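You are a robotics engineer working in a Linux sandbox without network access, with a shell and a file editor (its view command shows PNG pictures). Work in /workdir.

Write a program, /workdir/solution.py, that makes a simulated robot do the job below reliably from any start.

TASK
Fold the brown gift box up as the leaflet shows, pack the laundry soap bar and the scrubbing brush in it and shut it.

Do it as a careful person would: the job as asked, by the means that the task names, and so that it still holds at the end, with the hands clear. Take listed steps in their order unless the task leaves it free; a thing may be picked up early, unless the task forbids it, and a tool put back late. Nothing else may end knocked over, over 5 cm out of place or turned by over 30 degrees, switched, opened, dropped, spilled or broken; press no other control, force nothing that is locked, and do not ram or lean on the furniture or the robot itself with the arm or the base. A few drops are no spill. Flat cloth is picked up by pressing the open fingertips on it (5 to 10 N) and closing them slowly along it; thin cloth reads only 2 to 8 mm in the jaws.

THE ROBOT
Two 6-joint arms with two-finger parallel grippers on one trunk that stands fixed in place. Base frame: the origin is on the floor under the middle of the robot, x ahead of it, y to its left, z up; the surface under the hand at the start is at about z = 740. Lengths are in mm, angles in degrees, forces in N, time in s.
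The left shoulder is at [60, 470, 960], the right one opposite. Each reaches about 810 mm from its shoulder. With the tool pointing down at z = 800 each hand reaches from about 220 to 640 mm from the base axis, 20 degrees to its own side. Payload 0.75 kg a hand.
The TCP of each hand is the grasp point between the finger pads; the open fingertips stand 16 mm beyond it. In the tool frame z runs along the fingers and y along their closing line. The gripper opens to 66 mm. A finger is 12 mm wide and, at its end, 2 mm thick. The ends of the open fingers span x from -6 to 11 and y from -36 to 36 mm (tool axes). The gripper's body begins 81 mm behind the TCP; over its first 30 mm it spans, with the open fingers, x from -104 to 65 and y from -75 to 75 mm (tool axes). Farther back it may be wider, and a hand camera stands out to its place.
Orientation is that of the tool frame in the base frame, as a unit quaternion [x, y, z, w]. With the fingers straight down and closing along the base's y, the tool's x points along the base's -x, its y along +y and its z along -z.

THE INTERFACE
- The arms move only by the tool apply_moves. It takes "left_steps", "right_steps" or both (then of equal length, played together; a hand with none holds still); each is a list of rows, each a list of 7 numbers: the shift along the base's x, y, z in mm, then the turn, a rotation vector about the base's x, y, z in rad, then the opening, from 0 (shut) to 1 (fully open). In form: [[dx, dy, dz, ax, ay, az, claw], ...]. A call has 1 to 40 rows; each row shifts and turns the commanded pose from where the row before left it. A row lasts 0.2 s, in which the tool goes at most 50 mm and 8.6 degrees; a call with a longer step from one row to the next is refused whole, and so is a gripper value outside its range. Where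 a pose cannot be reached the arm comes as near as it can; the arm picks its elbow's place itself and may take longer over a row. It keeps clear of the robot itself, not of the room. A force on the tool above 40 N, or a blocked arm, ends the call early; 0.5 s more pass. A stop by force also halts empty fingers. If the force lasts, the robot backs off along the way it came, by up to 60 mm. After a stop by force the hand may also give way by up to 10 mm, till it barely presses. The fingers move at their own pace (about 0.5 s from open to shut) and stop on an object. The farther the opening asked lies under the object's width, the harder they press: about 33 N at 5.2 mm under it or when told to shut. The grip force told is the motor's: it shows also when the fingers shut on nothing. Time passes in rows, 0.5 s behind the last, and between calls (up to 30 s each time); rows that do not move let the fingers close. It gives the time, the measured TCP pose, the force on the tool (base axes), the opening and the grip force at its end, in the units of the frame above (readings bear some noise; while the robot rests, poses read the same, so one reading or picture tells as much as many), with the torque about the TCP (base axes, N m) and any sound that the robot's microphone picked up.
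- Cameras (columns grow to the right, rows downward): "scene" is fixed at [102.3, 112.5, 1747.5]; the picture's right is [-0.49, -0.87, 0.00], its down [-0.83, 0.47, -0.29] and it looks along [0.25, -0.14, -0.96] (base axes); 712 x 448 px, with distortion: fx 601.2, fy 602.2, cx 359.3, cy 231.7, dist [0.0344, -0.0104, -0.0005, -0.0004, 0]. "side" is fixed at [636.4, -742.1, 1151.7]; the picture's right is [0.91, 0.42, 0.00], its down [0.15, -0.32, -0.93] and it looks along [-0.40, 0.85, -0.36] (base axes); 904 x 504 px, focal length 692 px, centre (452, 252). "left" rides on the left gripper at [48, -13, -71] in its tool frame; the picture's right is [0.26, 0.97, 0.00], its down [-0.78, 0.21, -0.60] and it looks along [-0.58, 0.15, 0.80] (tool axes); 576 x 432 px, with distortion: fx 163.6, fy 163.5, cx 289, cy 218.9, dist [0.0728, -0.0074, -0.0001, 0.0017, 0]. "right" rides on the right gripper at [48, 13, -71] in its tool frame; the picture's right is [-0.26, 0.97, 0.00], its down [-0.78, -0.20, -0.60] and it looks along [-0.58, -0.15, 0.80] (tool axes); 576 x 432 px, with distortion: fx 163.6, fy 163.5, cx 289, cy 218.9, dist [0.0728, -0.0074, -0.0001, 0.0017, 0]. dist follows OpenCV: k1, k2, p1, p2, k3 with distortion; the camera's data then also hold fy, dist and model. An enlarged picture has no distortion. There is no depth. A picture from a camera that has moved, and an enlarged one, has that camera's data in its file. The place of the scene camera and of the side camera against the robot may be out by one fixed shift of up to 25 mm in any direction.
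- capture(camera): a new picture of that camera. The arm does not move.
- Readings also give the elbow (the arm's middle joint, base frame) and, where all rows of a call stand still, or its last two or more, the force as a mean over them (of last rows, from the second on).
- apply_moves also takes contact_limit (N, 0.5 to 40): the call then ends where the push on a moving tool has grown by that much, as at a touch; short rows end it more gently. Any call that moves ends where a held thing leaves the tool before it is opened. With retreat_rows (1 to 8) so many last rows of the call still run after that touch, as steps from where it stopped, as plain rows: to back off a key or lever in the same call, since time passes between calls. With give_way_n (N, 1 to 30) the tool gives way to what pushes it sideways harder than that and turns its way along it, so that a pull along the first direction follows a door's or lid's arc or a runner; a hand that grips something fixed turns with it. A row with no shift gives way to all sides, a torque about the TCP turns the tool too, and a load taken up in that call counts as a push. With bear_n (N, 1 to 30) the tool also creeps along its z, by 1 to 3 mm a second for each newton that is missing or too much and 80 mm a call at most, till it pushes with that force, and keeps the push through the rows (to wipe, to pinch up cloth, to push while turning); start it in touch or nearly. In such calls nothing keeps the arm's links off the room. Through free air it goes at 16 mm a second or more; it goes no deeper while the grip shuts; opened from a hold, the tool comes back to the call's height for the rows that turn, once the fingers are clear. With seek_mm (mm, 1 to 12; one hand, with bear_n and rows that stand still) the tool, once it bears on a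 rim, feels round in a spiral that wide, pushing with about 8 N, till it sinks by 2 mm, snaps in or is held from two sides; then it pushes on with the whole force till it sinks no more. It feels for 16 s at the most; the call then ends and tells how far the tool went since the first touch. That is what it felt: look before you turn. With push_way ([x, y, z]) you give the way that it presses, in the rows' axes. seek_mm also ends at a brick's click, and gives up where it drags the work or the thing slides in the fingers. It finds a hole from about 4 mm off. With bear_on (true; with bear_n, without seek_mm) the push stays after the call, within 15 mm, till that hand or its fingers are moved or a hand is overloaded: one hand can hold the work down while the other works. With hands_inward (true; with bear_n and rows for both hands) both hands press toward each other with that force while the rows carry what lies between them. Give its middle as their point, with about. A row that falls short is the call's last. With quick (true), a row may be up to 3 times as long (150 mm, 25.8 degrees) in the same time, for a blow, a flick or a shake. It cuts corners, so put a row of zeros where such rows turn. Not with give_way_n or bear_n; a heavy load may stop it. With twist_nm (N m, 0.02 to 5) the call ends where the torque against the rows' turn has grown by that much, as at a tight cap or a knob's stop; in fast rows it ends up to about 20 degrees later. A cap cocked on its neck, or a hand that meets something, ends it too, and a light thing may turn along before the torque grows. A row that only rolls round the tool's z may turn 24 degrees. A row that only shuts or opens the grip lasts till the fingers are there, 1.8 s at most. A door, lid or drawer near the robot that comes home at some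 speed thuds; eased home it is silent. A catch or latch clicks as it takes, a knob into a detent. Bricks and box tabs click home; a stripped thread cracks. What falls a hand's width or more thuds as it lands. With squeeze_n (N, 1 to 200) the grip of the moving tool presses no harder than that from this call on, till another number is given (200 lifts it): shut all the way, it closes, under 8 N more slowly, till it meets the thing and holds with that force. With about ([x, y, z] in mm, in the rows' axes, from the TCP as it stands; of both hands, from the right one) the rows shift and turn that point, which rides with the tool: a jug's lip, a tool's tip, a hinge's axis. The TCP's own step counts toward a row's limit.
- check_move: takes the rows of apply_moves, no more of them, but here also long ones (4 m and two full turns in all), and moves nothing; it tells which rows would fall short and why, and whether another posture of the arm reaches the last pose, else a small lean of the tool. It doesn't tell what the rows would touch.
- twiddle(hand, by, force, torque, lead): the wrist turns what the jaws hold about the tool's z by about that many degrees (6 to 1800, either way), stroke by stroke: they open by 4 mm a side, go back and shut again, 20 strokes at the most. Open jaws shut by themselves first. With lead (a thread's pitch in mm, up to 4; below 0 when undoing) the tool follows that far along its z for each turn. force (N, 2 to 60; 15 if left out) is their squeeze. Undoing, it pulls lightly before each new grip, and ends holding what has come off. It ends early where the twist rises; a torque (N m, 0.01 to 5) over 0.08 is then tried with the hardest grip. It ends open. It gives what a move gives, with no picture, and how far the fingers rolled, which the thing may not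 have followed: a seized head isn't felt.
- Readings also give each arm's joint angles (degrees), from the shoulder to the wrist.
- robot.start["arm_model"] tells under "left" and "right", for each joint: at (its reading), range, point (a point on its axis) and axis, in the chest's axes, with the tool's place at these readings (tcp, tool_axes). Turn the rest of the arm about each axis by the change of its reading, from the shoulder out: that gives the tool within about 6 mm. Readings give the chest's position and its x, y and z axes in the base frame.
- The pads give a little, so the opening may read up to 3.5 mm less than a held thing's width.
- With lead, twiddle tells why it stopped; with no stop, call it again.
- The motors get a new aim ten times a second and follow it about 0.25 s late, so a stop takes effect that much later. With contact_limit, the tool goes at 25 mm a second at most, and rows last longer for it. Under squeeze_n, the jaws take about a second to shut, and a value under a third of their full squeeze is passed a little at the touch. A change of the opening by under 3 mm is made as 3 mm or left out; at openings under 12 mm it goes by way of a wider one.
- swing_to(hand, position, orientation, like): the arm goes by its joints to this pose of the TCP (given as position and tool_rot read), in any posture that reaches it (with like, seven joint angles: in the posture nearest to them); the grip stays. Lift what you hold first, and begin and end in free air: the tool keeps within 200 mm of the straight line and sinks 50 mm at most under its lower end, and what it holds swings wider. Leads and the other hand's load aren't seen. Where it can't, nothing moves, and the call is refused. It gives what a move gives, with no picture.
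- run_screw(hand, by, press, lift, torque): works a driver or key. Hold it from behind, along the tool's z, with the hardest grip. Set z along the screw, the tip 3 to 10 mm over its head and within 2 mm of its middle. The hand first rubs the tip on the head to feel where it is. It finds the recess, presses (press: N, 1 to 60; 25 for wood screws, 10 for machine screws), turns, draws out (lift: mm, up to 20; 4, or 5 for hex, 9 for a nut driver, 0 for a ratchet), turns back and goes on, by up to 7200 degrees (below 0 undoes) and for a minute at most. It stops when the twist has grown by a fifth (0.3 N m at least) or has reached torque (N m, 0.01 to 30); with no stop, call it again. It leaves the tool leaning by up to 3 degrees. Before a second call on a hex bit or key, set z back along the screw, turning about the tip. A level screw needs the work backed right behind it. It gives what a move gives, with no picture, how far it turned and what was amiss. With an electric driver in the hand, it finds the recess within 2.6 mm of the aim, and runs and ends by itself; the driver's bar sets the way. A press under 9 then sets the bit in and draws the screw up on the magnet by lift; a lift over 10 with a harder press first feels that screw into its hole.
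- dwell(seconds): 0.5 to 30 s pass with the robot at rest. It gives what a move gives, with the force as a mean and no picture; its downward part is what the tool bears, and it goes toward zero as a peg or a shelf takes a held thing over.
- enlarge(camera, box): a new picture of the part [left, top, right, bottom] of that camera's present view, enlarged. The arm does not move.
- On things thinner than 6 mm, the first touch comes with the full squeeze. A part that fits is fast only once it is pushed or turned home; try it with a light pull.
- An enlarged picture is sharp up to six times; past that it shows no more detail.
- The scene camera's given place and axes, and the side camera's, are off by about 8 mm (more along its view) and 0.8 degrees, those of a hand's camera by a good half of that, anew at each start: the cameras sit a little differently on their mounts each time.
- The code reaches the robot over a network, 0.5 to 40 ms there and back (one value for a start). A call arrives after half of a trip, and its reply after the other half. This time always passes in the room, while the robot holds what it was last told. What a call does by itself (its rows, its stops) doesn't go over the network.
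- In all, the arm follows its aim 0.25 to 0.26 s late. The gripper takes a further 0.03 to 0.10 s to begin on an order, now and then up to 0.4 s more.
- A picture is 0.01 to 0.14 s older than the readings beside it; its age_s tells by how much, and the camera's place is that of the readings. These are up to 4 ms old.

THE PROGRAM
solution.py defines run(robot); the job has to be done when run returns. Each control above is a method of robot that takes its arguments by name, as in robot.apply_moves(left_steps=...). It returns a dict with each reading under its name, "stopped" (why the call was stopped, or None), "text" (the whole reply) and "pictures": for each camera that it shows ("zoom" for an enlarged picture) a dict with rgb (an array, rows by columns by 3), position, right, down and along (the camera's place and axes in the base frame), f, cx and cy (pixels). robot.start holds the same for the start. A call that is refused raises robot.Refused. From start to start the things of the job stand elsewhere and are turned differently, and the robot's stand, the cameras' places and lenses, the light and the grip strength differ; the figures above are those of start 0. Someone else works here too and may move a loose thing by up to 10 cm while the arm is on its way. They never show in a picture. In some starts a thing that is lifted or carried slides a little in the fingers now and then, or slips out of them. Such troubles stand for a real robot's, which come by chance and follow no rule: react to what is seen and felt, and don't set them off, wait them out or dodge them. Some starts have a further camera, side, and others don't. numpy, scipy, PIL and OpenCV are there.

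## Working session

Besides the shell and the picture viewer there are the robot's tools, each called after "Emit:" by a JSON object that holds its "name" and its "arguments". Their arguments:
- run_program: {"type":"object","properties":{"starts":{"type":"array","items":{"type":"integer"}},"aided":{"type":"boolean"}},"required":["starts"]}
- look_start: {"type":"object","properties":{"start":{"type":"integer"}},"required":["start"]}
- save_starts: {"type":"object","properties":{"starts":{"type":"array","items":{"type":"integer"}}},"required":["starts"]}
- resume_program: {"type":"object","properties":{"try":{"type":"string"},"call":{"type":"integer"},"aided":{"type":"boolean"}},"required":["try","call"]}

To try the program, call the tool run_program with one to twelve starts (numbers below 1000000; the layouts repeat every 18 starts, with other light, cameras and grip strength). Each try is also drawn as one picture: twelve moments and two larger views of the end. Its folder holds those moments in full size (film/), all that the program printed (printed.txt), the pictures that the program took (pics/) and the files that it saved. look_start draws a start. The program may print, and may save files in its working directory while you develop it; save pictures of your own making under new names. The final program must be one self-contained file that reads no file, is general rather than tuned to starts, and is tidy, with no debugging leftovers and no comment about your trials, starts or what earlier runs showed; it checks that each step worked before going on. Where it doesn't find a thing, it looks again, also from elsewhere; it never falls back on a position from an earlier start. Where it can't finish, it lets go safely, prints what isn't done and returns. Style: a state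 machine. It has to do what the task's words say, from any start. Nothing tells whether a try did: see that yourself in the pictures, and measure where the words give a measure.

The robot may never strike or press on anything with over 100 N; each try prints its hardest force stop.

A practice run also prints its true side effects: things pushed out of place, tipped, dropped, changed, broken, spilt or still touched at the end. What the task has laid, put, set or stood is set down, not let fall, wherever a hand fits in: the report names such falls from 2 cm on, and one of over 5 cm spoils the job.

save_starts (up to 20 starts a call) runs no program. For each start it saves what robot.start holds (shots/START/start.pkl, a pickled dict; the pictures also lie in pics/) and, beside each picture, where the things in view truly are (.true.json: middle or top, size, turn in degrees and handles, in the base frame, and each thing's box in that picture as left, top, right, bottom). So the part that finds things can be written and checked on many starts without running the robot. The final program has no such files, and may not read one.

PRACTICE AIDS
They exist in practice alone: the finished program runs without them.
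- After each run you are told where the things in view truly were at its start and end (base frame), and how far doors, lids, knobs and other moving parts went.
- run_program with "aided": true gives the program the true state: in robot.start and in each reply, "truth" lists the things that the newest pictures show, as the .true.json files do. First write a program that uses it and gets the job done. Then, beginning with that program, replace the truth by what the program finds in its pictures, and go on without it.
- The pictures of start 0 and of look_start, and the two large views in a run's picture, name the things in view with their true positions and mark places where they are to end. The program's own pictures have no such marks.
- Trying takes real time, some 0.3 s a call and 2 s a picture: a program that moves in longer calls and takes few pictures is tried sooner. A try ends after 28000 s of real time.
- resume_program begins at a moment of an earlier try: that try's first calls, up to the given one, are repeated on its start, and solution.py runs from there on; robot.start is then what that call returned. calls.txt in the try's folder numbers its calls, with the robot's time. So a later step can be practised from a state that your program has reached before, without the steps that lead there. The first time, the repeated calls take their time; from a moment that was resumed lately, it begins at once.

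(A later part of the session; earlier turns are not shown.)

```bash
cd /workdir && cat src/m7_job.py src/m8_states.py
```

```text
# ---------------------------------------------------------------- what is still to be folded

def across_from(side):
    return grid(-PANELS[side].out[0] * np.array([20, 45, 70]), (-100, -50, 0, 50, 100))


def ears_of(side):
    return [ear for ear in EARS if PANELS[ear].parent == side]


def short_of(angles, name, goal, kind):
    """Whether a crease needs a step of this kind. The goal is eased once the step has been repeated."""
    return angles[name] < goal - 2.5 * max(0, angles.get((kind, name), 0) - 1)


def side_steps(angles):
    steps = []
    for name in SIDES:
        if angles[name] < 5:
            steps.append(Nick(name, angles, (-40, 0, 40)))
        elif short_of(angles, name, 83, Fold) and max(angles[ear] for ear in ears_of(name)) < 30:
            steps.append(Fold(name, angles, (-50, 0, 50), across_from(name)))
    return steps


def ear_steps(angles):
    steps = []
    for side in SIDES:
        ears = [TuckEar(ear, angles) for ear in ears_of(side) if short_of(angles, ear, 80, TuckEar)]
        steps += ears or [StandSide(side, angles, across_from(side))] * short_of(angles, side, 83, StandSide)
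    return steps


def front_steps(angles):
    if angles["front wall"] > 82 and sum(angles[name] for name in ROLL) > 258:
        return [] if angles["tabs"] else [PressTabs(angles)]
    if angles["front wall"] > 30:
        leaning = [side for side in SIDES if short_of(angles, side, 83, StandSide)]
        return [StandSide(side, angles, across_from(side)) for side in leaning] or [RollOver(angles)]
    if edge_of("inner wall", angles)[2] > 6:
        return [RaiseFront(angles)]
    return [Nick("inner wall", angles, (-15, 0, 15))]


def lid_edge_steps(angles):
    steps, angles = [], {**angles, "back wall": 0.0, "lid": 0.0}
    for name in (*WINGS, "lid flap"):
        out = PANELS[name].out
        offsets = np.array([210.0, 222.0, 235.0]) * out[0] if name in WINGS else (-40, 0, 40)
        if angles[name] < 5:
            steps.append(Nick(name, angles, offsets))
        elif name in WINGS and short_of(angles, name, 88, Fold):
            spots = grid(-out[0] * np.array([0, 25, 50, 72]), (185, 215, 245))
            steps.append(Fold(name, angles, offsets, spots, top=175.0, press=22.0))
        elif short_of(angles, name, 42, Fold):
            steps.append(Fold(name, angles, offsets, grid((-60, -30, 0, 30, 60), (192, 207, 222)), top=104.0, press=0.0))
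    return steps


def back_steps(angles):
    return [RaiseBack(angles)] if angles["back wall"] + angles["lid"] < 20 else []


def pack_steps(angles):
    return [Pack(name, angles) for name in SIZES if not angles[name]]


def lid_steps(angles):
    return [ShutLid(angles)] if angles["back wall"] + angles["lid"] < 170 else []


STAGES = [side_steps, ear_steps, front_steps, lid_edge_steps, back_steps, pack_steps, lid_steps]


def steps_ahead(stage, angles):
    """The steps that will be needed in this stage and the next ones, each with its weight in choosing a place."""
    ahead, stages = [], STAGES[STAGES.index(stage):]
    for weight, wanted in zip((1.0, 0.3, 0.3) if stage is back_steps else (1.0, 0.3), stages):
        while steps := wanted(angles):
            ahead += [(step, weight) for step in steps]
            for step in steps:
                angles = {**angles, **step.result}
    return ahead


def lookout(hand, target, distance):
    """A pose in which the hand's camera has a point on the table well in view, from the side of its own shoulder."""
    heading = (target - SHOULDER[hand]) * (1, 1, 0)
    lean = np.degrees(np.arcsin(np.clip((np.linalg.norm(heading) - 215) / (distance + WRIST_TO_TCP), 0.1, 0.72)))
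    ahead = unit(heading) * sind(lean) - Z * cosd(lean)
    tcp = target - ahead * distance
    tcp -= unit(heading) * max(0, np.linalg.norm((tcp - ahead * WRIST_TO_TCP - SHOULDER[hand])[:2]) - 500)
    return Pose(tcp, tool_axes(ahead, np.cross(Z, heading)), 0.0)


class Job:
    def __init__(self, robot):
        self.rig, self.sight = Rig(robot), Sight()
        self.world = self.scene = self.load = None
        self.doubtful, self.failed_looks = [], 0
        self.done = {"tabs": 0, **dict.fromkeys(SIZES, 0)}

    def view(self, source, picture=None):
        rig = self.rig
        view = View(source, picture or rig.picture(source), rig.reading(source) if source in HANDS else None)
        view.camera = self.sight.camera(view)
        balls = [arm_balls(hand, *vars(rig.pose(hand)).values()) for hand in HANDS]
        blocks = [(Frame(np.eye(3), np.zeros(3)), *map(np.array, PLATFORM))]
        if self.load:
            corners = block(self.load.name)
            blocks.append((self.load.frame(rig), corners.min(0) - 6, corners.max(0) + 6))
        view.mask(np.vstack(balls), np.tile(ARM_RADII, 2), blocks)
        return view

    def close_up(self):
        """An enlarged view of the box from the scene camera."""
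        size = np.array(self.scene.maps.shape[1::-1])
        pixels = self.scene.project(self.world.box(np.vstack(slabs(self.world.angles))))
        half = max(np.ptp(pixels, axis=0) / size * 0.5 + 0.07)
        if half > 0.42:
            return self.view("scene")
        middle = np.clip((pixels.min(0) + pixels.max(0)) / 2, half * size, (1 - half) * size)
        return self.view("scene", self.rig.enlarged("scene", [*(middle - half * size), *(middle + half * size)]))

    def adopt(self):
        """Takes over what the sight has made of the last views."""
        for name in ROLL if self.done["tabs"] else ():
            self.sight.assume_angle(name, 90.0, 0.5)
        self.world = replace(self.world, box=self.sight.box, angles={**self.sight.angles, **self.done})
        for hand in HANDS:
            self.rig.recalibrate(self.sight.calibration(hand))

    def grounds(self, views):
        """The views laid onto the table, less the box and, where they are known, the leaflet and the floor."""
        world, grounds = self.world, [Ground(view) for view in views]
        for ground in grounds:
            ground.leave_out([world.box(corners) for corners in slabs(world.angles)])
            if world.edge:
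                ground.leave_out([world.leaflet(LEAFLET)], 16)
                ground.known &= (ground.cells - world.edge.origin[:2]) @ world.edge.rot[:2, 0] > 0
        return grounds

    def see_room(self, views):
        """Finds the table's edge and the leaflet."""
        world, near = self.world, self.world.box.flat()
        world.edge = None
        grounds = self.grounds(views)
        world.edge, world.ends = find_table(grounds)
        world.leaflet = find_leaflet(grounds, world.edge, near)[1]

    def unpacked(self):
        return [name for name in SIZES if not self.done[name]]

    def see_things(self, views):
        grounds = self.grounds(views)
        for name in self.unpacked():
            fit, frame = find_thing(name, grounds, self.world.box.flat(), 700)
            if fit > 0.36:
                self.world.things[name] = frame

    def first_look(self):
        views = [self.view(source, self.rig.robot.start["pictures"][source]) for source in ("scene", *HANDS)]
        for view in views[1:]:
            self.sight.see_fingers(view)
        self.sight.search_box(views, np.array([400.0, 0.0, 0.0]), 450, 180)
        self.sight.refine(views, rounds=9)
        self.scene, self.world = views[0], World(self.sight.box, None, None, {}, self.sight.angles)
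        self.adopt()
        self.see_room(views)
        self.see_things(views)

    def look_round(self, target, distance):
        """Draws both hands back to where their cameras see a point. After a failure they look from elsewhere."""
        aside = 70 * turn(Z, 130 * self.failed_looks)[:, 0] * bool(self.failed_looks)
        travel(self.rig, self.world, {hand: lookout(hand, target + aside, distance + 50 * (self.failed_looks % 2)) for hand in HANDS})
        return [*map(self.view, HANDS)]

    def survey(self, wide=False):
        """Looks at the box with the hands' cameras and the scene camera, and returns the views."""
        world, doubtful, wide = self.world, self.doubtful, wide or self.failed_looks > 0
        corners = [corners for name, corners in zip(PANELS, slabs(world.angles)) if name in doubtful or not doubtful]
        views = self.look_round(world.box(np.vstack(corners).mean(0) * (0.7, 0.7, 0)), 420 if wide else 300)
        views.insert(0, self.view("scene") if wide else self.close_up())
        self.failed_looks += 1
        self.sight.track(views, doubtful)
        self.doubtful, self.failed_looks = [], 0
        self.adopt()
        self.see_things(views)
        return views

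    def look_for(self, name):
        """Looks for a loose thing that is not where it was, over one part of the table after another."""
        for target in ((420, -280), (420, 280), (600, -100), (300, 0)):
            self.see_things([*self.look_round(np.array([*target, TABLE_Z]), 400), self.view("scene")])
            if name in self.world.things:
                return
        raise Trouble(f"the {name} is not to be seen")

    def glance(self, hands, slid=1.0):
        """Makes sure from close by that the box is where it was, and learns how the hands stand to it."""
        views = [self.view(hand) for hand in hands]
        self.sight.loosen(slid)
        for doubt in (2.5, 6.0):
            for hand in hands:
                self.sight.loosen_arm(hand, doubt)
            if self.sight.try_refine(views):
                self.adopt()
                return self.world.box
        raise Trouble("the box is not where it was")

    def expect(self, angles, doubt=6.0):
        for name, angle in angles.items():
            if name in CREASES:
                self.sight.assume_angle(name, angle, doubt)
            else:
                self.done[name] = angle
        self.adopt()

    def expect_box(self, place, doubt):
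        self.sight.assume(Sight.PART["box"], place, (doubt / 2, doubt / 2, doubt / 5))

    def spot(self, name, hand):
        """Looks at a loose thing from above it, and makes sure that it is still where it was."""
        before = self.world.things.pop(name).flat()
        fit, frame = find_thing(name, self.grounds([self.view(hand)]), before, 130)
        if fit < 0.3:
            raise Trouble(f"the {name} is no longer there")
        place = frame.flat()
        place[2] = before[2] + wrap(2 * (place[2] - before[2])) / 2
        self.world.things[name] = on_table(place)
        if np.hypot(*(place - before)[:2]) > 20 or abs(place[2] - before[2]) > 15:
            raise Trouble(f"the {name} has been moved")

    def parked(self, hand):
        return Pose(*arm_forward(hand, PARKED[hand])[:2], 0.0)

    def carry_out(self, step, plan):
        goals = step.approach(plan, self.world)
        travel(self.rig, self.world, {OTHER[plan.hand]: self.parked(OTHER[plan.hand]), **goals})
        self.rig.settle(*goals, within=3, tries=1)
        step.look(self, plan)
        self.doubtful = [name for name in step.result if name in CREASES]
        self.world.failed += tuple(goals.items())
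        step.perform(self, plan)
        self.expect({**step.result, (type(step), step.name): self.done.get((type(step), step.name), 0) + 1})
        self.survey()
        if step.worked(self.world.angles):
            self.world.failed = ()

    def withdraw(self):
        """Takes the load off both hands, and draws them back and up from whatever they touch."""
        rig, paths = self.rig, {}
        if self.load and self.load.is_held(rig):
            self.load.put_back(self)
        self.load = None
        for hand in HANDS:
            here = rig.pose(hand)
            if here.tcp[2] < TABLE_Z + 170:
                here = here.opened(min(JAW, here.width + 10) if here.width > 2 else 0)
                back = here.shifted(Z * 12 - here.rot[:, 2] * 30)
                paths[hand] = [here, here, back, back.shifted(Z * 70)]
        if paths:
            rig.move(paths, step=15, squeeze_n=200)

    def recover(self):
        self.withdraw()
        self.survey()

    def move_box(self, goal):
        for _ in range(3):
            off = self.world.box.flat() - goal
            if np.hypot(*off[:2]) < 14 and abs(wrap(off[2])) < 5 or not (move := plan_move(self.world, goal)):
                return
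            self.carry_out(*move)

    def clear_away(self, within):
        """Takes away one of the loose things that lie this near to the work. False if there is none that can be."""
        near = [name for name, frame in self.world.things.items() if from_work(frame.origin) < within]
        for name in sorted(near, key=lambda name: not within_grasp(name, self.world)):
            if not within_grasp(name, self.world) and (move := plan_fetch(name, self.world)):
                self.carry_out(*move)
            if move := plan_park(name, self.world):
                self.carry_out(*move)
                return True
        return False

    def make_way(self, stage, steps):
        """Moves the box to where one of the steps can be done, or else a loose thing that is in the way."""
        later = steps_ahead(stage, self.world.angles)
        place = choose_place(self.world, steps, later, EASY)
        if place is None and stage is not pack_steps and self.clear_away(360):
            return
        if place is None and (place := choose_place(self.world, steps, later, BEARABLE - 0.2)) is None:
            raise Trouble("no place on the table suits the next step")
        self.move_box(place)

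    def advance(self, stage):
        """Does one step of a stage, or something that makes one possible. True once the stage is complete."""
        steps = stage(self.world.angles)
        plans = [(plan, step) for step in steps if (plan := best_plan(step, self.world)) and plan.cost < BEARABLE]
        loose = [step.name for step in steps if isinstance(step, Pack)]
        if plans:
            plan, step = min(plans, key=lambda pair: pair[0].cost)
            self.carry_out(step, plan)
        elif missing := [name for name in loose if name not in self.world.things]:
            self.look_for(missing[0])
        elif loose and not any(within_grasp(name, self.world) for name in loose):
            if not (move := plan_fetch(loose[0], self.world)):
                raise Trouble(f"the {loose[0]} is out of reach")
            self.carry_out(*move)
        elif steps:
            self.make_way(stage, steps)
        return not steps


# ---------------------------------------------------------------- the state machine

class State(enum.Enum):
    LOOK = "find the box, the soap bar and the brush"
    CLEAR = "make room for the work"
    SIDES = "raise the sides"
    EARS = "turn the ears in"
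    FRONT = "roll the front wall over the ears and lock its tabs"
    LID_EDGES = "fold the lid's wings and flap"
    BACK = "raise the back wall"
    PACK = "pack the soap bar and the brush"
    SHUT = "shut the lid"
    CHECK = "see that the lid stays shut"
    DONE = "end"
    RECOVER = "draw the hands back and look again"
    GIVE_UP = "let go and tell what is not done"


AGENDA = list(State)[:list(State).index(State.DONE) + 1]
STAGE_OF = dict(zip(AGENDA[2:], STAGES))


class Machine:
    """Goes through the agenda. Each turn does one step and looks at its outcome; a trouble leads by way of RECOVER."""
    MOST_TURNS = 30
    MOST_TROUBLES = 10

    def __init__(self, job):
        self.job, self.state, self.task = job, State.LOOK, State.LOOK
        self.turns, self.troubles = collections.Counter(), collections.Counter()
        self.last_trouble = None

    def onward(self):
        return AGENDA[AGENDA.index(self.state) + 1]

    def look(self):
        if not self.job.world:
            self.job.first_look()
        views = self.job.survey(wide=True)
        self.job.see_room(views)
        self.job.see_things(views)
        for name in SIZES:
            if name not in self.job.world.things:
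                self.job.look_for(name)
        return self.onward()

    def clear(self):
        return self.state if self.troubles[self.state] < 4 and self.job.clear_away(250) else self.onward()

    def work(self):
        return self.onward() if self.job.advance(STAGE_OF[self.state]) else self.state

    def check(self):
        self.job.rig.wait(5)
        self.job.survey()
        return State.SHUT if lid_steps(self.job.world.angles) else self.onward()

    def recover(self):
        self.job.withdraw()
        self.job.survey()
        return self.task

    def turn(self):
        """Handles the present state, and returns the next."""
        handlers = {State.LOOK: self.look, State.CLEAR: self.clear, State.CHECK: self.check, State.RECOVER: self.recover}
        if self.state is not State.RECOVER:
            self.task = self.state
        self.turns[self.task] += 1
        if self.turns[self.task] > self.MOST_TURNS or self.troubles[self.task] > self.MOST_TROUBLES:
            return State.GIVE_UP
        try:
            return handlers.get(self.state, self.work)()
        except (Trouble, ValueError, LookupError) as trouble:
            self.note_trouble(trouble)
            return State.RECOVER if self.job.world else State.LOOK

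    def note_trouble(self, trouble):
        self.troubles[self.task] += 1
        self.last_trouble = trouble

    def give_up(self):
        try:
            self.job.withdraw()
        except Trouble as trouble:
            print(f"The hands could not be drawn back: {trouble}")
        left = "; ".join(state.value for state in AGENDA[AGENDA.index(self.task):-1])
        print(f"Not done: {left}. Last trouble: {self.last_trouble or 'the steps had no effect'}")

    def run(self):
        while self.state not in (State.DONE, State.GIVE_UP):
            self.state = self.turn()
        if self.state is State.GIVE_UP:
            self.give_up()
        else:
            print("The box is folded, packed and shut.")


def run(robot):
    Machine(Job(robot)).run()
```

```bash
cd /workdir && cat src/m6_slide.py && cat dev/harness.py && cat dev/pr.sh dev/build.sh dev/resume.py
```

```text
# ---------------------------------------------------------------- moving the box and the things

class Carry(Step):
    """Moves the box over the table by one of its standing walls."""
    name = "box"
    touched = [*SIDES, *ROLL]
    OPENING = 36.0
    LIFT = 6.0

    def __init__(self, world, places):
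        angles, ways = world.angles, []
        self.places = places
        motions = [world.box.inverse() @ on_table(place) for place in places[3::3]]
        walls = [side for side in SIDES if angles[side] > 65] + ["front wall"] * bool(angles["tabs"])
        for wall, offset, finger, lean, sideways in itertools.product(walls, (-38, 0, 38), (1, -1), (-10, 0, 10), SIDEWAYS):
            hinge = hinge_of(wall)
            point = hinge.point(angles[wall], 36, offset) + Y * 3.4 * (wall == "front wall")
            hold = tip_at(point, hinge.facing(finger, lean, sideways), self.OPENING)
            keys = [hold, *(hold.seen_from(motion) for motion in motions)]
            cost = (sideways / 30) ** 2 + (lean / 12) ** 2 + abs(offset) / 150
            ways.append(Way(cost, [keys[0].shifted(Z * 65), *keys, keys[-1].shifted(Z * 65)]))
        self.work = Choice(ways, [(1, angles)], self.touched)

    def perform(self, job, plan):
        rig, hand, hold = job.rig, plan.hand, plan.way.keys[1]
        rig.go(hand, hold.seen_from(job.world.box), step=25)
        rig.settle(hand, within=2, tries=1)
        rig.go(hand, *[rig.aim[hand].opened(0)] * 4)
        path = [hold.seen_from(on_table(place)).opened(0).shifted(Z * self.LIFT) for place in self.places]
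        job.expect_box(self.places[-1], doubt=25)
        rig.go(hand, *path, step=14, angle=4)
        rig.go(hand, path[-1].shifted(-Z * (self.LIFT - 2)))
        job.note("carried")
        here = rig.aim[hand].opened(self.OPENING)
        rig.go(hand, here, here, here.shifted(Z * 65), step=22)


class Drag(Step):
    """Slides the flat blank or a loose thing straight over the table, under one pressing fingertip."""
    PRESS = 14.0

    def __init__(self, name, world, spots, shift):
        self.name, self.touched, self.shift = name, [name], shift
        along = shift @ world.box.rot
        ways = [Way(way.cost, [*way.keys, *(key.shifted(along) for key in way.keys[::-1])], way.style)
                for way in anchor_ways(spots, (0, 15, 28, 38, 45))]
        self.work = Choice(ways, [(1, world.angles)])

    def surcharge(self, hand, way, world):
        """The finger needs the table under it."""
        ends = world.edge.inverse()(world.box(way.style) + np.outer((0, 1), self.shift))
        return 0.0 if ends[:, 0].min() > 30 else np.inf

    def perform(self, job, plan):
        rig, hand, extra = job.rig, plan.hand, -self.PRESS * Z
        rig.press_on(hand, plan.way.keys[1].seen_from(job.world.box), extra)
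        start, drag = rig.pose(hand).opened(0), unit(self.shift) * self.PRESS / 2
        if self.name == "box":
            job.expect_box(job.world.box.flat() + self.shift, doubt=15)
        else:
            job.world.things[self.name] = Frame(np.eye(3), self.shift) @ job.world.things[self.name]
        for share in np.linspace(0, 1, int(np.linalg.norm(self.shift) / 22) + 2)[1:]:
            pose = start.shifted(self.shift * share)
            rig.go(hand, rig.sprung(hand, pose, extra + drag), step=8)
            level = pose.shifted(Z * (rig.pose(hand).tcp - pose.tcp)[2])
            sideways = capped((extra + 0.4 * rig.lag_force(hand, level)) * (1, 1, 0), 6)
            extra = sideways + Z * (extra[2] - 0.5 * (self.PRESS + rig.effort(hand)[2]))
            job.note("drag")
        rig.lift_off(hand, HOVER - 20)


def line_of_places(start, goal, count):
    return start + np.outer(np.linspace(0, 1, count), [*(goal - start)[:2], wrap(goal[2] - start[2])])


def plan_move(world, goal):
    """A step that takes the box to the goal, or as far toward it as one hand can, with its plan; or None."""
    here, standing = world.box.flat(), max(world.angles[side] for side in SIDES) > 65
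    for share in (1, 0.7, 0.45, 0.25):
        places = line_of_places(here, line_of_places(here, goal, 21)[int(20 * share)], 13)
        if standing:
            step = Carry(world, places)
        else:
            spots = lying(grid((-50, 0, 50), (-105, -40, 0, 40, 105, 205)), world.angles)
            step = Drag("box", world, spots, (places[-1] - here) * (1, 1, 0))
        plan = best_plan(step, world, TRIFLING)
        if plan and plan.cost < BEARABLE + 2:
            return step, plan
    return None


def rim_points(angles):
    """Points along the edges of all panels, in the box frame."""
    points = []
    for name, frame in panel_frames(angles).items():
        corners = np.pad(PANELS[name].outline, ((0, 0), (0, 1)))
        for a, b in zip(corners, np.roll(corners, 1, 0)):
            points.extend(frame(np.linspace(a, b, int(np.linalg.norm(b - a) / 40) + 1, endpoint=False)))
    return np.array(points)


def room_at(world, rim, places):
    """How much room the box has round it at each of these places, and before it would tip off the table."""
    c, s = cosd(places[:, 2:]), sind(places[:, 2:])
    points = np.vstack([rim, rim.mean(0)])
    points = np.stack([places[:, :1] + c * points[:, 0] - s * points[:, 1], places[:, 1:2] + s * points[:, 0] + c * points[:, 1],
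                       TABLE_Z + points[:, 2] + 0 * c], -1)
    middles = np.stack([points[:, -1], np.pad(places[:, :2], ((0, 0), (0, 1)))], 1)
    return np.minimum(world.distance(points, berth=0).min(1), world.edge.inverse()(middles)[..., 0].min(1) - 45)


def choose_place(world, now, later, most):
    """A place for the box where one of the steps `now` and as many as may be of `later` can be done; or None."""
    here, rim = world.box.flat(), rim_points(world.angles)
    least = min(12.0, room_at(world, rim, here[None])[0] - 1)
    turnable = max(world.angles[side] for side in SIDES) > 65

    def distance(places):
        return np.hypot(*(places - here).T[:2]) / 200 + abs(wrap(places[..., 2] - here[2])) / 60

    def burden(place, bound):
        there, total = replace(world, box=on_table(place)), distance(place)
        if total > bound or room_at(world, rim, line_of_places(here, place, 16)).min() < least:
            return np.inf
        if not any(plan_cost(step, there) < most for step in now):
            return np.inf
        for step, weight in later:
            total += weight * (plan_cost(step, there) - TRIFLING)
            if total > bound:
                return np.inf
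        return total if plan_move(world, place) else np.inf

    def best_of(places, best, bound):
        places = places[room_at(world, rim, places) > 20]
        for place in places[np.argsort(distance(places))]:
            if (total := burden(place, bound)) < bound:
                best, bound = place, total
        return best, bound

    if turnable:
        coarse = itertools.product(range(300, 620, 45), range(-300, 301, 60), range(0, 360, 18))
    else:
        coarse = itertools.product(range(260, 640, 20), range(-320, 321, 30), here[2:])
    nudges = np.array(list(itertools.product((-22, 0, 22), (-30, 0, 30), (-9, 0, 9) if turnable else (0,))), float)
    best, bound = best_of(np.vstack([list(coarse), here + 2 * nudges]), None, np.inf)
    return None if best is None else best_of(best + nudges, best, bound)[0]


SLOTS = {"soap bar": np.array([33.0, 5.0, BOARD]), "brush": np.array([-33.0, 5.0, BOARD])}


@functools.cache
def grasps():
    """Ways to take a thing across its width, in its own frame. Two in a row differ by half a turn."""
    ways = []
    for along, across, half in itertools.product(range(-42, 43, 7), (-12, -6, 0, 6, 12), (0, 180)):
        hold = tip_at(Z * 13, turn(Z, half) @ turn(X, across) @ turn(Y, along) @ tool_axes(-Z, Y), JAW)
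        ways.append(Way((along / 35) ** 2 + (across / 12) ** 2, [hold.shifted(Z * 95), hold], len(ways) // 2))
    return Choice(ways, [])


def grasp_costs(name, hand, world, mind_box=True):
    """For each kind of grasp of a loose thing that this arm can reach, its cost and its way."""
    numbers, costs, balls = grasps().within_reach(hand, replace(world, box=world.things[name]), [name])
    if mind_box:
        costs = np.where((box_distance(world.box.inverse()(balls), world.angles) - ARM_RADII).min((1, 2)) > 3, costs, np.inf)
    return {grasps().ways[numbers[i]].style: (costs[i], grasps().ways[numbers[i]]) for i in np.argsort(-costs)}


def within_grasp(name, world):
    """Whether an arm could pick a loose thing up where it lies, if the box were out of the way."""
    return any(cost < 2.2 for hand in HANDS for cost, _ in grasp_costs(name, hand, world, mind_box=False).values())


def rim_of(name):
    """Points round the foot of a loose thing."""
    return np.array(list(itertools.product(np.linspace(-0.5, 0.5, 5), (-0.5, 0.5), [0.05]))) * SIZES[name]


def room_beside(name, world, points):
    """How far points of a loose thing are from the box and all else on the table."""
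    return min(world.distance(points, [name], berth=0).min(), box_distance(world.box.inverse()(points), world.angles).min())


def plan_fetch(name, world):
    """A step that drags a loose thing to where an arm can pick it up, with its plan; or None."""
    thing, to_box = world.things[name], world.box.inverse()
    spots = [to_box(thing((x, 0, SIZES[name][2]))) for x in (0, -18, 18)]
    for length, heading in itertools.product((60, 90, 120, 160, 200), range(0, 360, 20)):
        shift = turn(Z, heading) @ X * length
        swept = thing(rim_of(name)) + np.linspace(0.15, 1, 7)[:, None, None] * shift
        roomy = room_beside(name, world, swept) > 10 and room_beside(name, world, swept[-1]) > 28
        moved = replace(world, things={**world.things, name: Frame(thing.rot, thing.origin + shift)})
        if roomy and world.edge.inverse()(swept)[..., 0].min() > 15 and within_grasp(name, moved):
            step = Drag(name, world, spots, shift)
            if plan := best_plan(step, world, TRIFLING):
                return step, plan
    return None


@dataclass
class Load:
    """A thing between the fingers, with the pose in which it was taken and where it lay then."""
    name: str
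    hand: str
    taken_at: Pose
    lay_at: Frame

    def frame(self, rig):
        now = rig.pose(self.hand)
        return Frame(now.rot, now.tcp) @ Frame(self.taken_at.rot, self.taken_at.tcp).inverse() @ self.lay_at

    def is_held(self, rig):
        return abs(rig.pose(self.hand).width - SIZES[self.name][1] + 1) < 7

    def check(self, rig):
        if not self.is_held(rig):
            raise Trouble(f"the {self.name} is not between the fingers")

    def set_down(self, job, pose):
        """Lowers the thing until it is borne, and opens the fingers just clear of it."""
        rig = job.rig
        rig.touch(self.hand, pose.opened(0))
        self.check(rig)
        here = rig.pose(self.hand)
        if here.tcp[2] - pose.tcp[2] > 9:
            raise Trouble(f"the {self.name} has come down on something")
        here = here.opened(here.width + 8)
        rig.go(self.hand, here, here, squeeze_n=200)
        job.load = None

    def put_back(self, job):
        rig = job.rig
        here = rig.pose(self.hand).opened(0)
        rig.go(self.hand, here.shifted(Z * max(0, self.taken_at.tcp[2] + 95 - here.tcp[2])), step=20)
        travel(rig, job.world, {self.hand: self.taken_at.shifted(Z * 95).opened(0)}, laden=self.hand)
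        self.set_down(job, self.taken_at)
        job.world.things[self.name] = self.lay_at


class Transfer(Step):
    """Picks a loose thing up across its width, and sets it down at a place given in the box frame."""
    SQUEEZE = 14.0

    def __init__(self, name, angles, place, known=None):
        self.name, self.touched, self.place = name, [name], place
        ways = [Way(0.0, [key.seen_from(place).opened(SIZES[name][1] + 6) for key in way.keys], way.style) for way in grasps().ways]
        self.work = Choice(ways, [(1, angles)])
        self.known = {} if known is None else known

    def grasp(self, hand, way, world):
        key = hand, *world.box.flat()
            self.known[key] = grasp_costs(self.name, hand, world) if self.name in world.things else {}
        return self.known[key].get(way.style, (np.inf, None))

    def surcharge(self, hand, way, world):
        return self.grasp(hand, way, world)[0]

    def approach(self, plan, world):
        self.pick = self.grasp(plan.hand, plan.way, world)[1]
        return {plan.hand: self.pick.keys[0].seen_from(world.things[self.name])}

    def look(self, job, plan):
        job.spot(self.name, plan.hand)

    def pick_up(self, job, hand):
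        rig = job.rig
        above, hold = (key.seen_from(job.world.things[self.name]) for key in self.pick.keys)
        rig.go(hand, above, hold.shifted(Z * 32), step=25)
        rig.settle(hand, within=2, tries=1)
        rig.go(hand, hold, step=12)
        if rig.pose(hand).tcp[2] - hold.tcp[2] > 7:
            raise Trouble(f"a finger has landed on the {self.name}")
        rig.go(hand, hold.opened(0), squeeze_n=self.SQUEEZE)
        job.note(f"gripped {rig.pose(hand).width:.1f}")
        job.load = Load(self.name, hand, rig.pose(hand), job.world.things.pop(self.name))
        job.load.check(rig)
        rig.go(hand, above.opened(0), step=20)
        job.load.check(rig)

    def put_down(self, job, plan):
        job.load.set_down(job, plan.way.keys[1].seen_from(job.world.box))
        job.world.things[self.name] = job.world.box @ self.place

    def perform(self, job, plan):
        rig, hand = job.rig, plan.hand
        self.pick_up(job, hand)
        travel(rig, job.world, {hand: plan.way.keys[0].seen_from(job.world.box).opened(0)}, laden=hand)
        job.load.check(rig)
        self.put_down(job, plan)
        rig.go(hand, rig.aim[hand].shifted(Z * 95), step=22)


class Pack(Transfer):
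    """Sets a loose thing down in its half of the box."""

    def __init__(self, name, angles):
        super().__init__(name, angles, Frame(turn(Z, 90), SLOTS[name]))
        self.result = {name: 1}

    def put_down(self, job, plan):
        job.load.set_down(job, plan.way.keys[1].seen_from(job.glance([plan.hand])))
        job.expect(self.result)


def from_work(points):
    """How far points lie from the middle of the place that both arms reach well."""
    return np.linalg.norm(points[..., :2] - (440, 20), axis=-1)


def plan_park(name, world):
    """A step that sets a loose thing down well away from the work, with its plan; or None."""
    thing, known = world.things[name], {}
    spots = np.array(list(itertools.product(range(240, 740, 16), range(-560, 561, 16), [TABLE_Z])))
    depth, along, _ = world.edge.inverse()(spots).T
    inboard = np.min([depth, along - world.ends[0], world.ends[1] - along], 0)
    spots = spots[(inboard > 46) & (from_work(spots) > from_work(thing.origin) + 40)]
    order = np.argsort(0.1 * np.linalg.norm(spots - thing.origin, axis=1) - np.minimum(from_work(spots), 400))
    hands = [hand for hand in HANDS if any(cost < EASY for cost, _ in grasp_costs(name, hand, world).values())]
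    for spot, hand, aslant in itertools.product(spots[order], hands, (0, 180, 30, 210, -30, 150)):
        way = (spot - SHOULDER[hand])[:2]
        place = on_table([*spot[:2], np.degrees(np.arctan2(*way[::-1])) + aslant])
        if 260 < np.hypot(*way) < 665 and room_beside(name, world, place(rim_of(name))) > 22:
            step = Transfer(name, world.angles, world.box.inverse() @ place, known)
            if (plan := best_plan(step, world, TRIFLING)) and plan.cost < EASY - 0.5:
                return step, plan
    return None


# ================= dev harness (real sight, truth only for printing) =================
import pickle, base64, time as _time
np.set_printoptions(precision=1, suppress=True, linewidth=200)
I = lambda v: ','.join(f'{x:.0f}' for x in v)
SHORT = {k: ''.join(w[0] for w in k.split()) for k in CREASES}
SAVED = None

class DevRig(Rig):
    def __init__(s, robot):
        s.T = {}; s.fresh = set(); s.shots = []; s.log = []; s.aim = {}; s.calls = -1
        super().__init__(robot); s.take(robot.start)
    def take(s, r):
        for t in r.get('truth') or []: s.T[t['name'].replace('brown gift box ', '')] = t
        if r.get('truth'): s.fresh = {t['name'].replace('brown gift box ', '') for t in r['truth']}
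        s.calls += 1
        if 'left_position' in r:
            for l in r['text'].split('\n'):
                if not l.startswith(('stop', 't:', 'left_', 'right_', 'chest', 'left joints allow', 'right joints allow')): print('   NOTE', l[:200])
        s.log.append(({h: (p.tcp, p.rot) for h, p in s.aim.items()}, {k: v for k, v in r.items() if k != 'pictures'}))
        return super().take(r)
    def true_box(s):
        b = s.T['brown gift box']; return on_table([*b['centre'][:2], b['yaw']])
    def true_angles(s): return {k: s.T[k]['now'] if k in s.T else 0.0 for k in CREASES}
    told = {}
    def brief(s, changes=False):
        if not s.T: return f"t={s.reply['t']:.0f} #{s.calls}"
        b = s.T['brown gift box']; old, s.told = s.told, s.true_angles()
        return f"t={s.reply['t']:.0f} #{s.calls} ({b['centre'][0]:.0f},{b['centre'][1]:.0f},{b['yaw']:.0f}{'^%d' % b['tilt'] if b['tilt'] else ''}) " + ' '.join(f"{SHORT[k]}={v:.{int(abs(v) < 9)}f}{'' if k in s.fresh else '?'}" for k, v in s.true_angles().items() if (abs(v - old.get(k, 0)) if changes else abs(v)) > 0.6) + s.items(changes)
    lay = {}
    def items(s, changes):
        old, s.lay = s.lay, {k[-5:]: I([*v['centre'], v['yaw'], v['tilt']]) for k, v in s.T.items() if k in ('laundry soap bar', 'scrubbing brush')}
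        return ''.join(f' {k}={v}' for k, v in s.lay.items() if v != old.get(k) or not changes)
    def zoom(s, c, X, half):
        p = s.cams[c]
        d = np.asarray(X, float) - p['position']; z = d @ p['along']
        u = p['cx'] + p['f'] * (d @ p['right']) / z; v = p['cy'] + p['f'] * (d @ p['down']) / z
        H, W = p['rgb'].shape[:2]; a = half * p['f'] / z; b = a * H / W
        u = np.clip(u, a, W - a); v = np.clip(v, b, H - b)
        s.enlarged(c, [max(0, u - a), max(0, v - b), min(W, u + a), min(H, v + b)])

class DevJob(Job):
    verbose = True; plan = None; task = 'LOOK'
    def __init__(s, robot):
        super().__init__(robot); s.rig = DevRig(robot); s.marks = {}; s.shots = []; s.pending = []
        s.rig.cams = dict(robot.start.get('pictures', {}))
        if SAVED:
            d = pickle.loads(base64.b64decode(SAVED)); P = lambda t: Pose(*t); F = lambda t: Frame(*t)
            s.sight.state, s.sight.cov = d['sight']; r = s.rig; r.calls = d['calls']; r.lead = d['lead']
            r.calibration = {h: s.sight.calibration(h) for h in HANDS}
            r.aim = {h: P(d['aim'][h]) for h in HANDS}; r.sent = {h: P(d['sent'][h]) for h in HANDS}
            s.world = World(s.sight.box, F(d['edge']), F(d['leaflet']), {k: F(v) for k, v in d['things'].items()}, s.sight.angles, d.get('ends', (-600, 600)))
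            r.cams = {c: {**p, 'rgb': np.zeros(p['rgb'], np.uint8)} for c, p in d['cams'].items()}
            s.scene = View('scene', r.cams['scene']); s.scene.camera = s.sight.camera(s.scene); vars(s).update(d.get('more', {})); r.heard = d.get('heard', '')
            s.done = {(k if isinstance(k, str) else (globals()[k[0]], k[1])): v for k, v in s.done.items()}; s.adopt()
    def state(s):
        r, w, U = s.rig, s.world, lambda o: tuple(vars(o).values())
        return dict(sight=(s.sight.state.copy(), s.sight.cov.copy()), calls=r.calls, lead=dict(r.lead), aim={h: U(r.aim[h]) for h in HANDS}, sent={h: U(r.sent[h]) for h in HANDS},
                    edge=U(w.edge), ends=w.ends, leaflet=U(w.leaflet), things={k: U(v) for k, v in w.things.items()}, cams={c: {**p, 'rgb': p['rgb'].shape} for c, p in r.cams.items() if c not in HANDS},
                    more=dict(done={(k if isinstance(k, str) else (k[0].__name__, k[1])): v for k, v in s.done.items()}, task=s.task), heard='click' * ('click' in r.heard))
    def mark(s): s.marks[s.rig.calls] = s.state()
    def view(s, source, picture=None):
        picture = picture or s.rig.picture(source)
        ok, png = cv2.imencode('.png', picture['rgb'])
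        s.pending.append((source, {**picture, 'rgb': png}, {k: v for k, v in s.rig.reply.items() if k not in ('pictures', 'truth', 'text')}))
        s.before = (s.sight.state.copy(), s.sight.cov.copy())
        return super().view(source, picture)
    def seen(s, tag, doubtful=()):
        s.shots.append(dict(tag=tag, views=s.pending, before=s.before, after=s.sight.state.copy(), doubtful=list(doubtful), truth=dict(s.rig.T), calls=s.rig.calls)); s.pending = []
        if not s.rig.T: return ' '.join([I(s.sight.state[:3]), *[f'{SHORT[k]}={v:.0f}' for k, v in s.sight.angles.items() if abs(v) > 2]])
        d = s.sight.state[:3] - s.rig.true_box().flat(); d[2] = wrap(d[2]); T = s.rig.true_angles()
        return f'err {I(d)} ' + ' '.join(f'{SHORT[k]}{v - T[k]:+.0f}' for k, v in s.sight.angles.items() if abs(v - T[k]) > 3.5 and k in s.rig.fresh)
    def survey(s, **k):
        doubtful = list(s.doubtful)
        try: return super().survey(**k)
        finally: print('   done', s.rig.brief(not s.verbose), '|', s.seen('survey', doubtful)); s.mark()
    def glance(s, hands, **k):
        try: return super().glance(hands, **k)
        finally:
            e = s.seen('glance')
            if s.verbose: print('   glance', e)
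    def note(s, tag):
        if not s.verbose: return
        rig, h = s.rig, s.plan.hand; inv = s.world.box.inverse()
        print("  ", tag, "tip", I(inv(rig.pose(h).tip(getattr(s.plan.way.style, 'finger', 0)))), 'F', I(inv.rot @ rig.effort(h)), 'A', I(inv(rig.pose(OTHER[h]).tip())), 'F', I(inv.rot @ rig.effort(OTHER[h])), rig.brief(True).split(' p bar')[0])
    def carry_out(s, step, plan):
        s.plan = plan; k = plan.way.keys[1]
        print('==', type(step).__name__, step.name, plan.hand, f'cost {plan.cost:.1f}', *(['z', I(k.rot[:, 2] * 10), 'tip', I(k.tip()), *(['anchor', I(plan.anchor.style), I(plan.anchor.keys[1].rot[:, 2] * 10)] if plan.anchor else [])] if s.verbose else []))
        super().carry_out(step, plan)
    def move_box(s, goal):
        print('== Move to', I(goal), f'cpu {_time.process_time():.0f}'); super().move_box(np.array(goal, float))
    def spot(s, name, hand):
        try: super().spot(name, hand)
        finally:
            s.seen('spot'); t = [v for k, v in s.rig.T.items() if name in k]
            print('   spot', I(s.world.things[name].flat()) if name in s.world.things else None, 'true', *[I([*v['centre'], v['yaw']]) for v in t])
    def see_room(s, views): super().see_room(views); s.room()
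    def room(s):
        w = s.world; print('   edge', I(w.edge.flat()), I(w.ends), 'leaflet', I(w.leaflet.flat()), *[f'{k} {I(v.flat())}' for k, v in w.things.items()])

class DevMachine(Machine):
    until = State.DONE; MOST_TROUBLES = 4
    def __init__(s, job):
        super().__init__(job); s.state = s.task = State[job.task]
    def turn(s):
        if s.state is s.until: return State.DONE
        if s.state is not s.task and s.state is not State.RECOVER: print('####', s.state.name, s.job.rig.brief(), f'cpu {_time.process_time():.0f}')
        if s.state is not State.RECOVER: s.job.task = s.state.name
        return super().turn()
    def note_trouble(s, e):
        super().note_trouble(e); print('   TROUBLE', str(e)[:110], s.job.rig.brief(True))
        if not isinstance(e, Trouble):
            import traceback; print(traceback.format_exc()[-700:])

def main(job): DevMachine(job).run()

def run(robot):
    job = DevJob(robot)
    try: main(job)
    except Exception:
        import traceback; print(traceback.format_exc()[-900:])
    finally:
        print('END', job.rig.brief()); print(' ' * 2600)
        for n, o in (('log', job.rig.log), ('shots', job.shots), ('marks', job.marks)): pickle.dump(o, open(n + '.pkl', 'wb'))
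#!/bin/bash
# last run's prints, optionally grepped
d=$(ls -d /workdir/runs/${RUN}* | tail -1); echo $d
grep -v '^ *$' $d/printed.txt | grep -E "${1:-.}" | cut -c1-${W:-170}
#!/bin/bash
# dev/build.sh [dev files...]  -> solution.py
cd /workdir
cat src/m*.py "$@" > solution.py
python3 -c "import ast;ast.parse(open('solution.py').read())"
# usage: resume.py RUN CALL -> dev/saved.py (put it after harness.py in the build)
import sys,glob,pickle,base64
m=pickle.load(open(glob.glob('/workdir/runs/'+sys.argv[1]+'*')[-1]+'/marks.pkl','rb'))
if len(sys.argv)<3: print(list(m)); sys.exit()
open('/workdir/dev/saved.py','w').write('\nSAVED = %r\n'%base64.b64encode(pickle.dumps(m[int(sys.argv[2])])))
```

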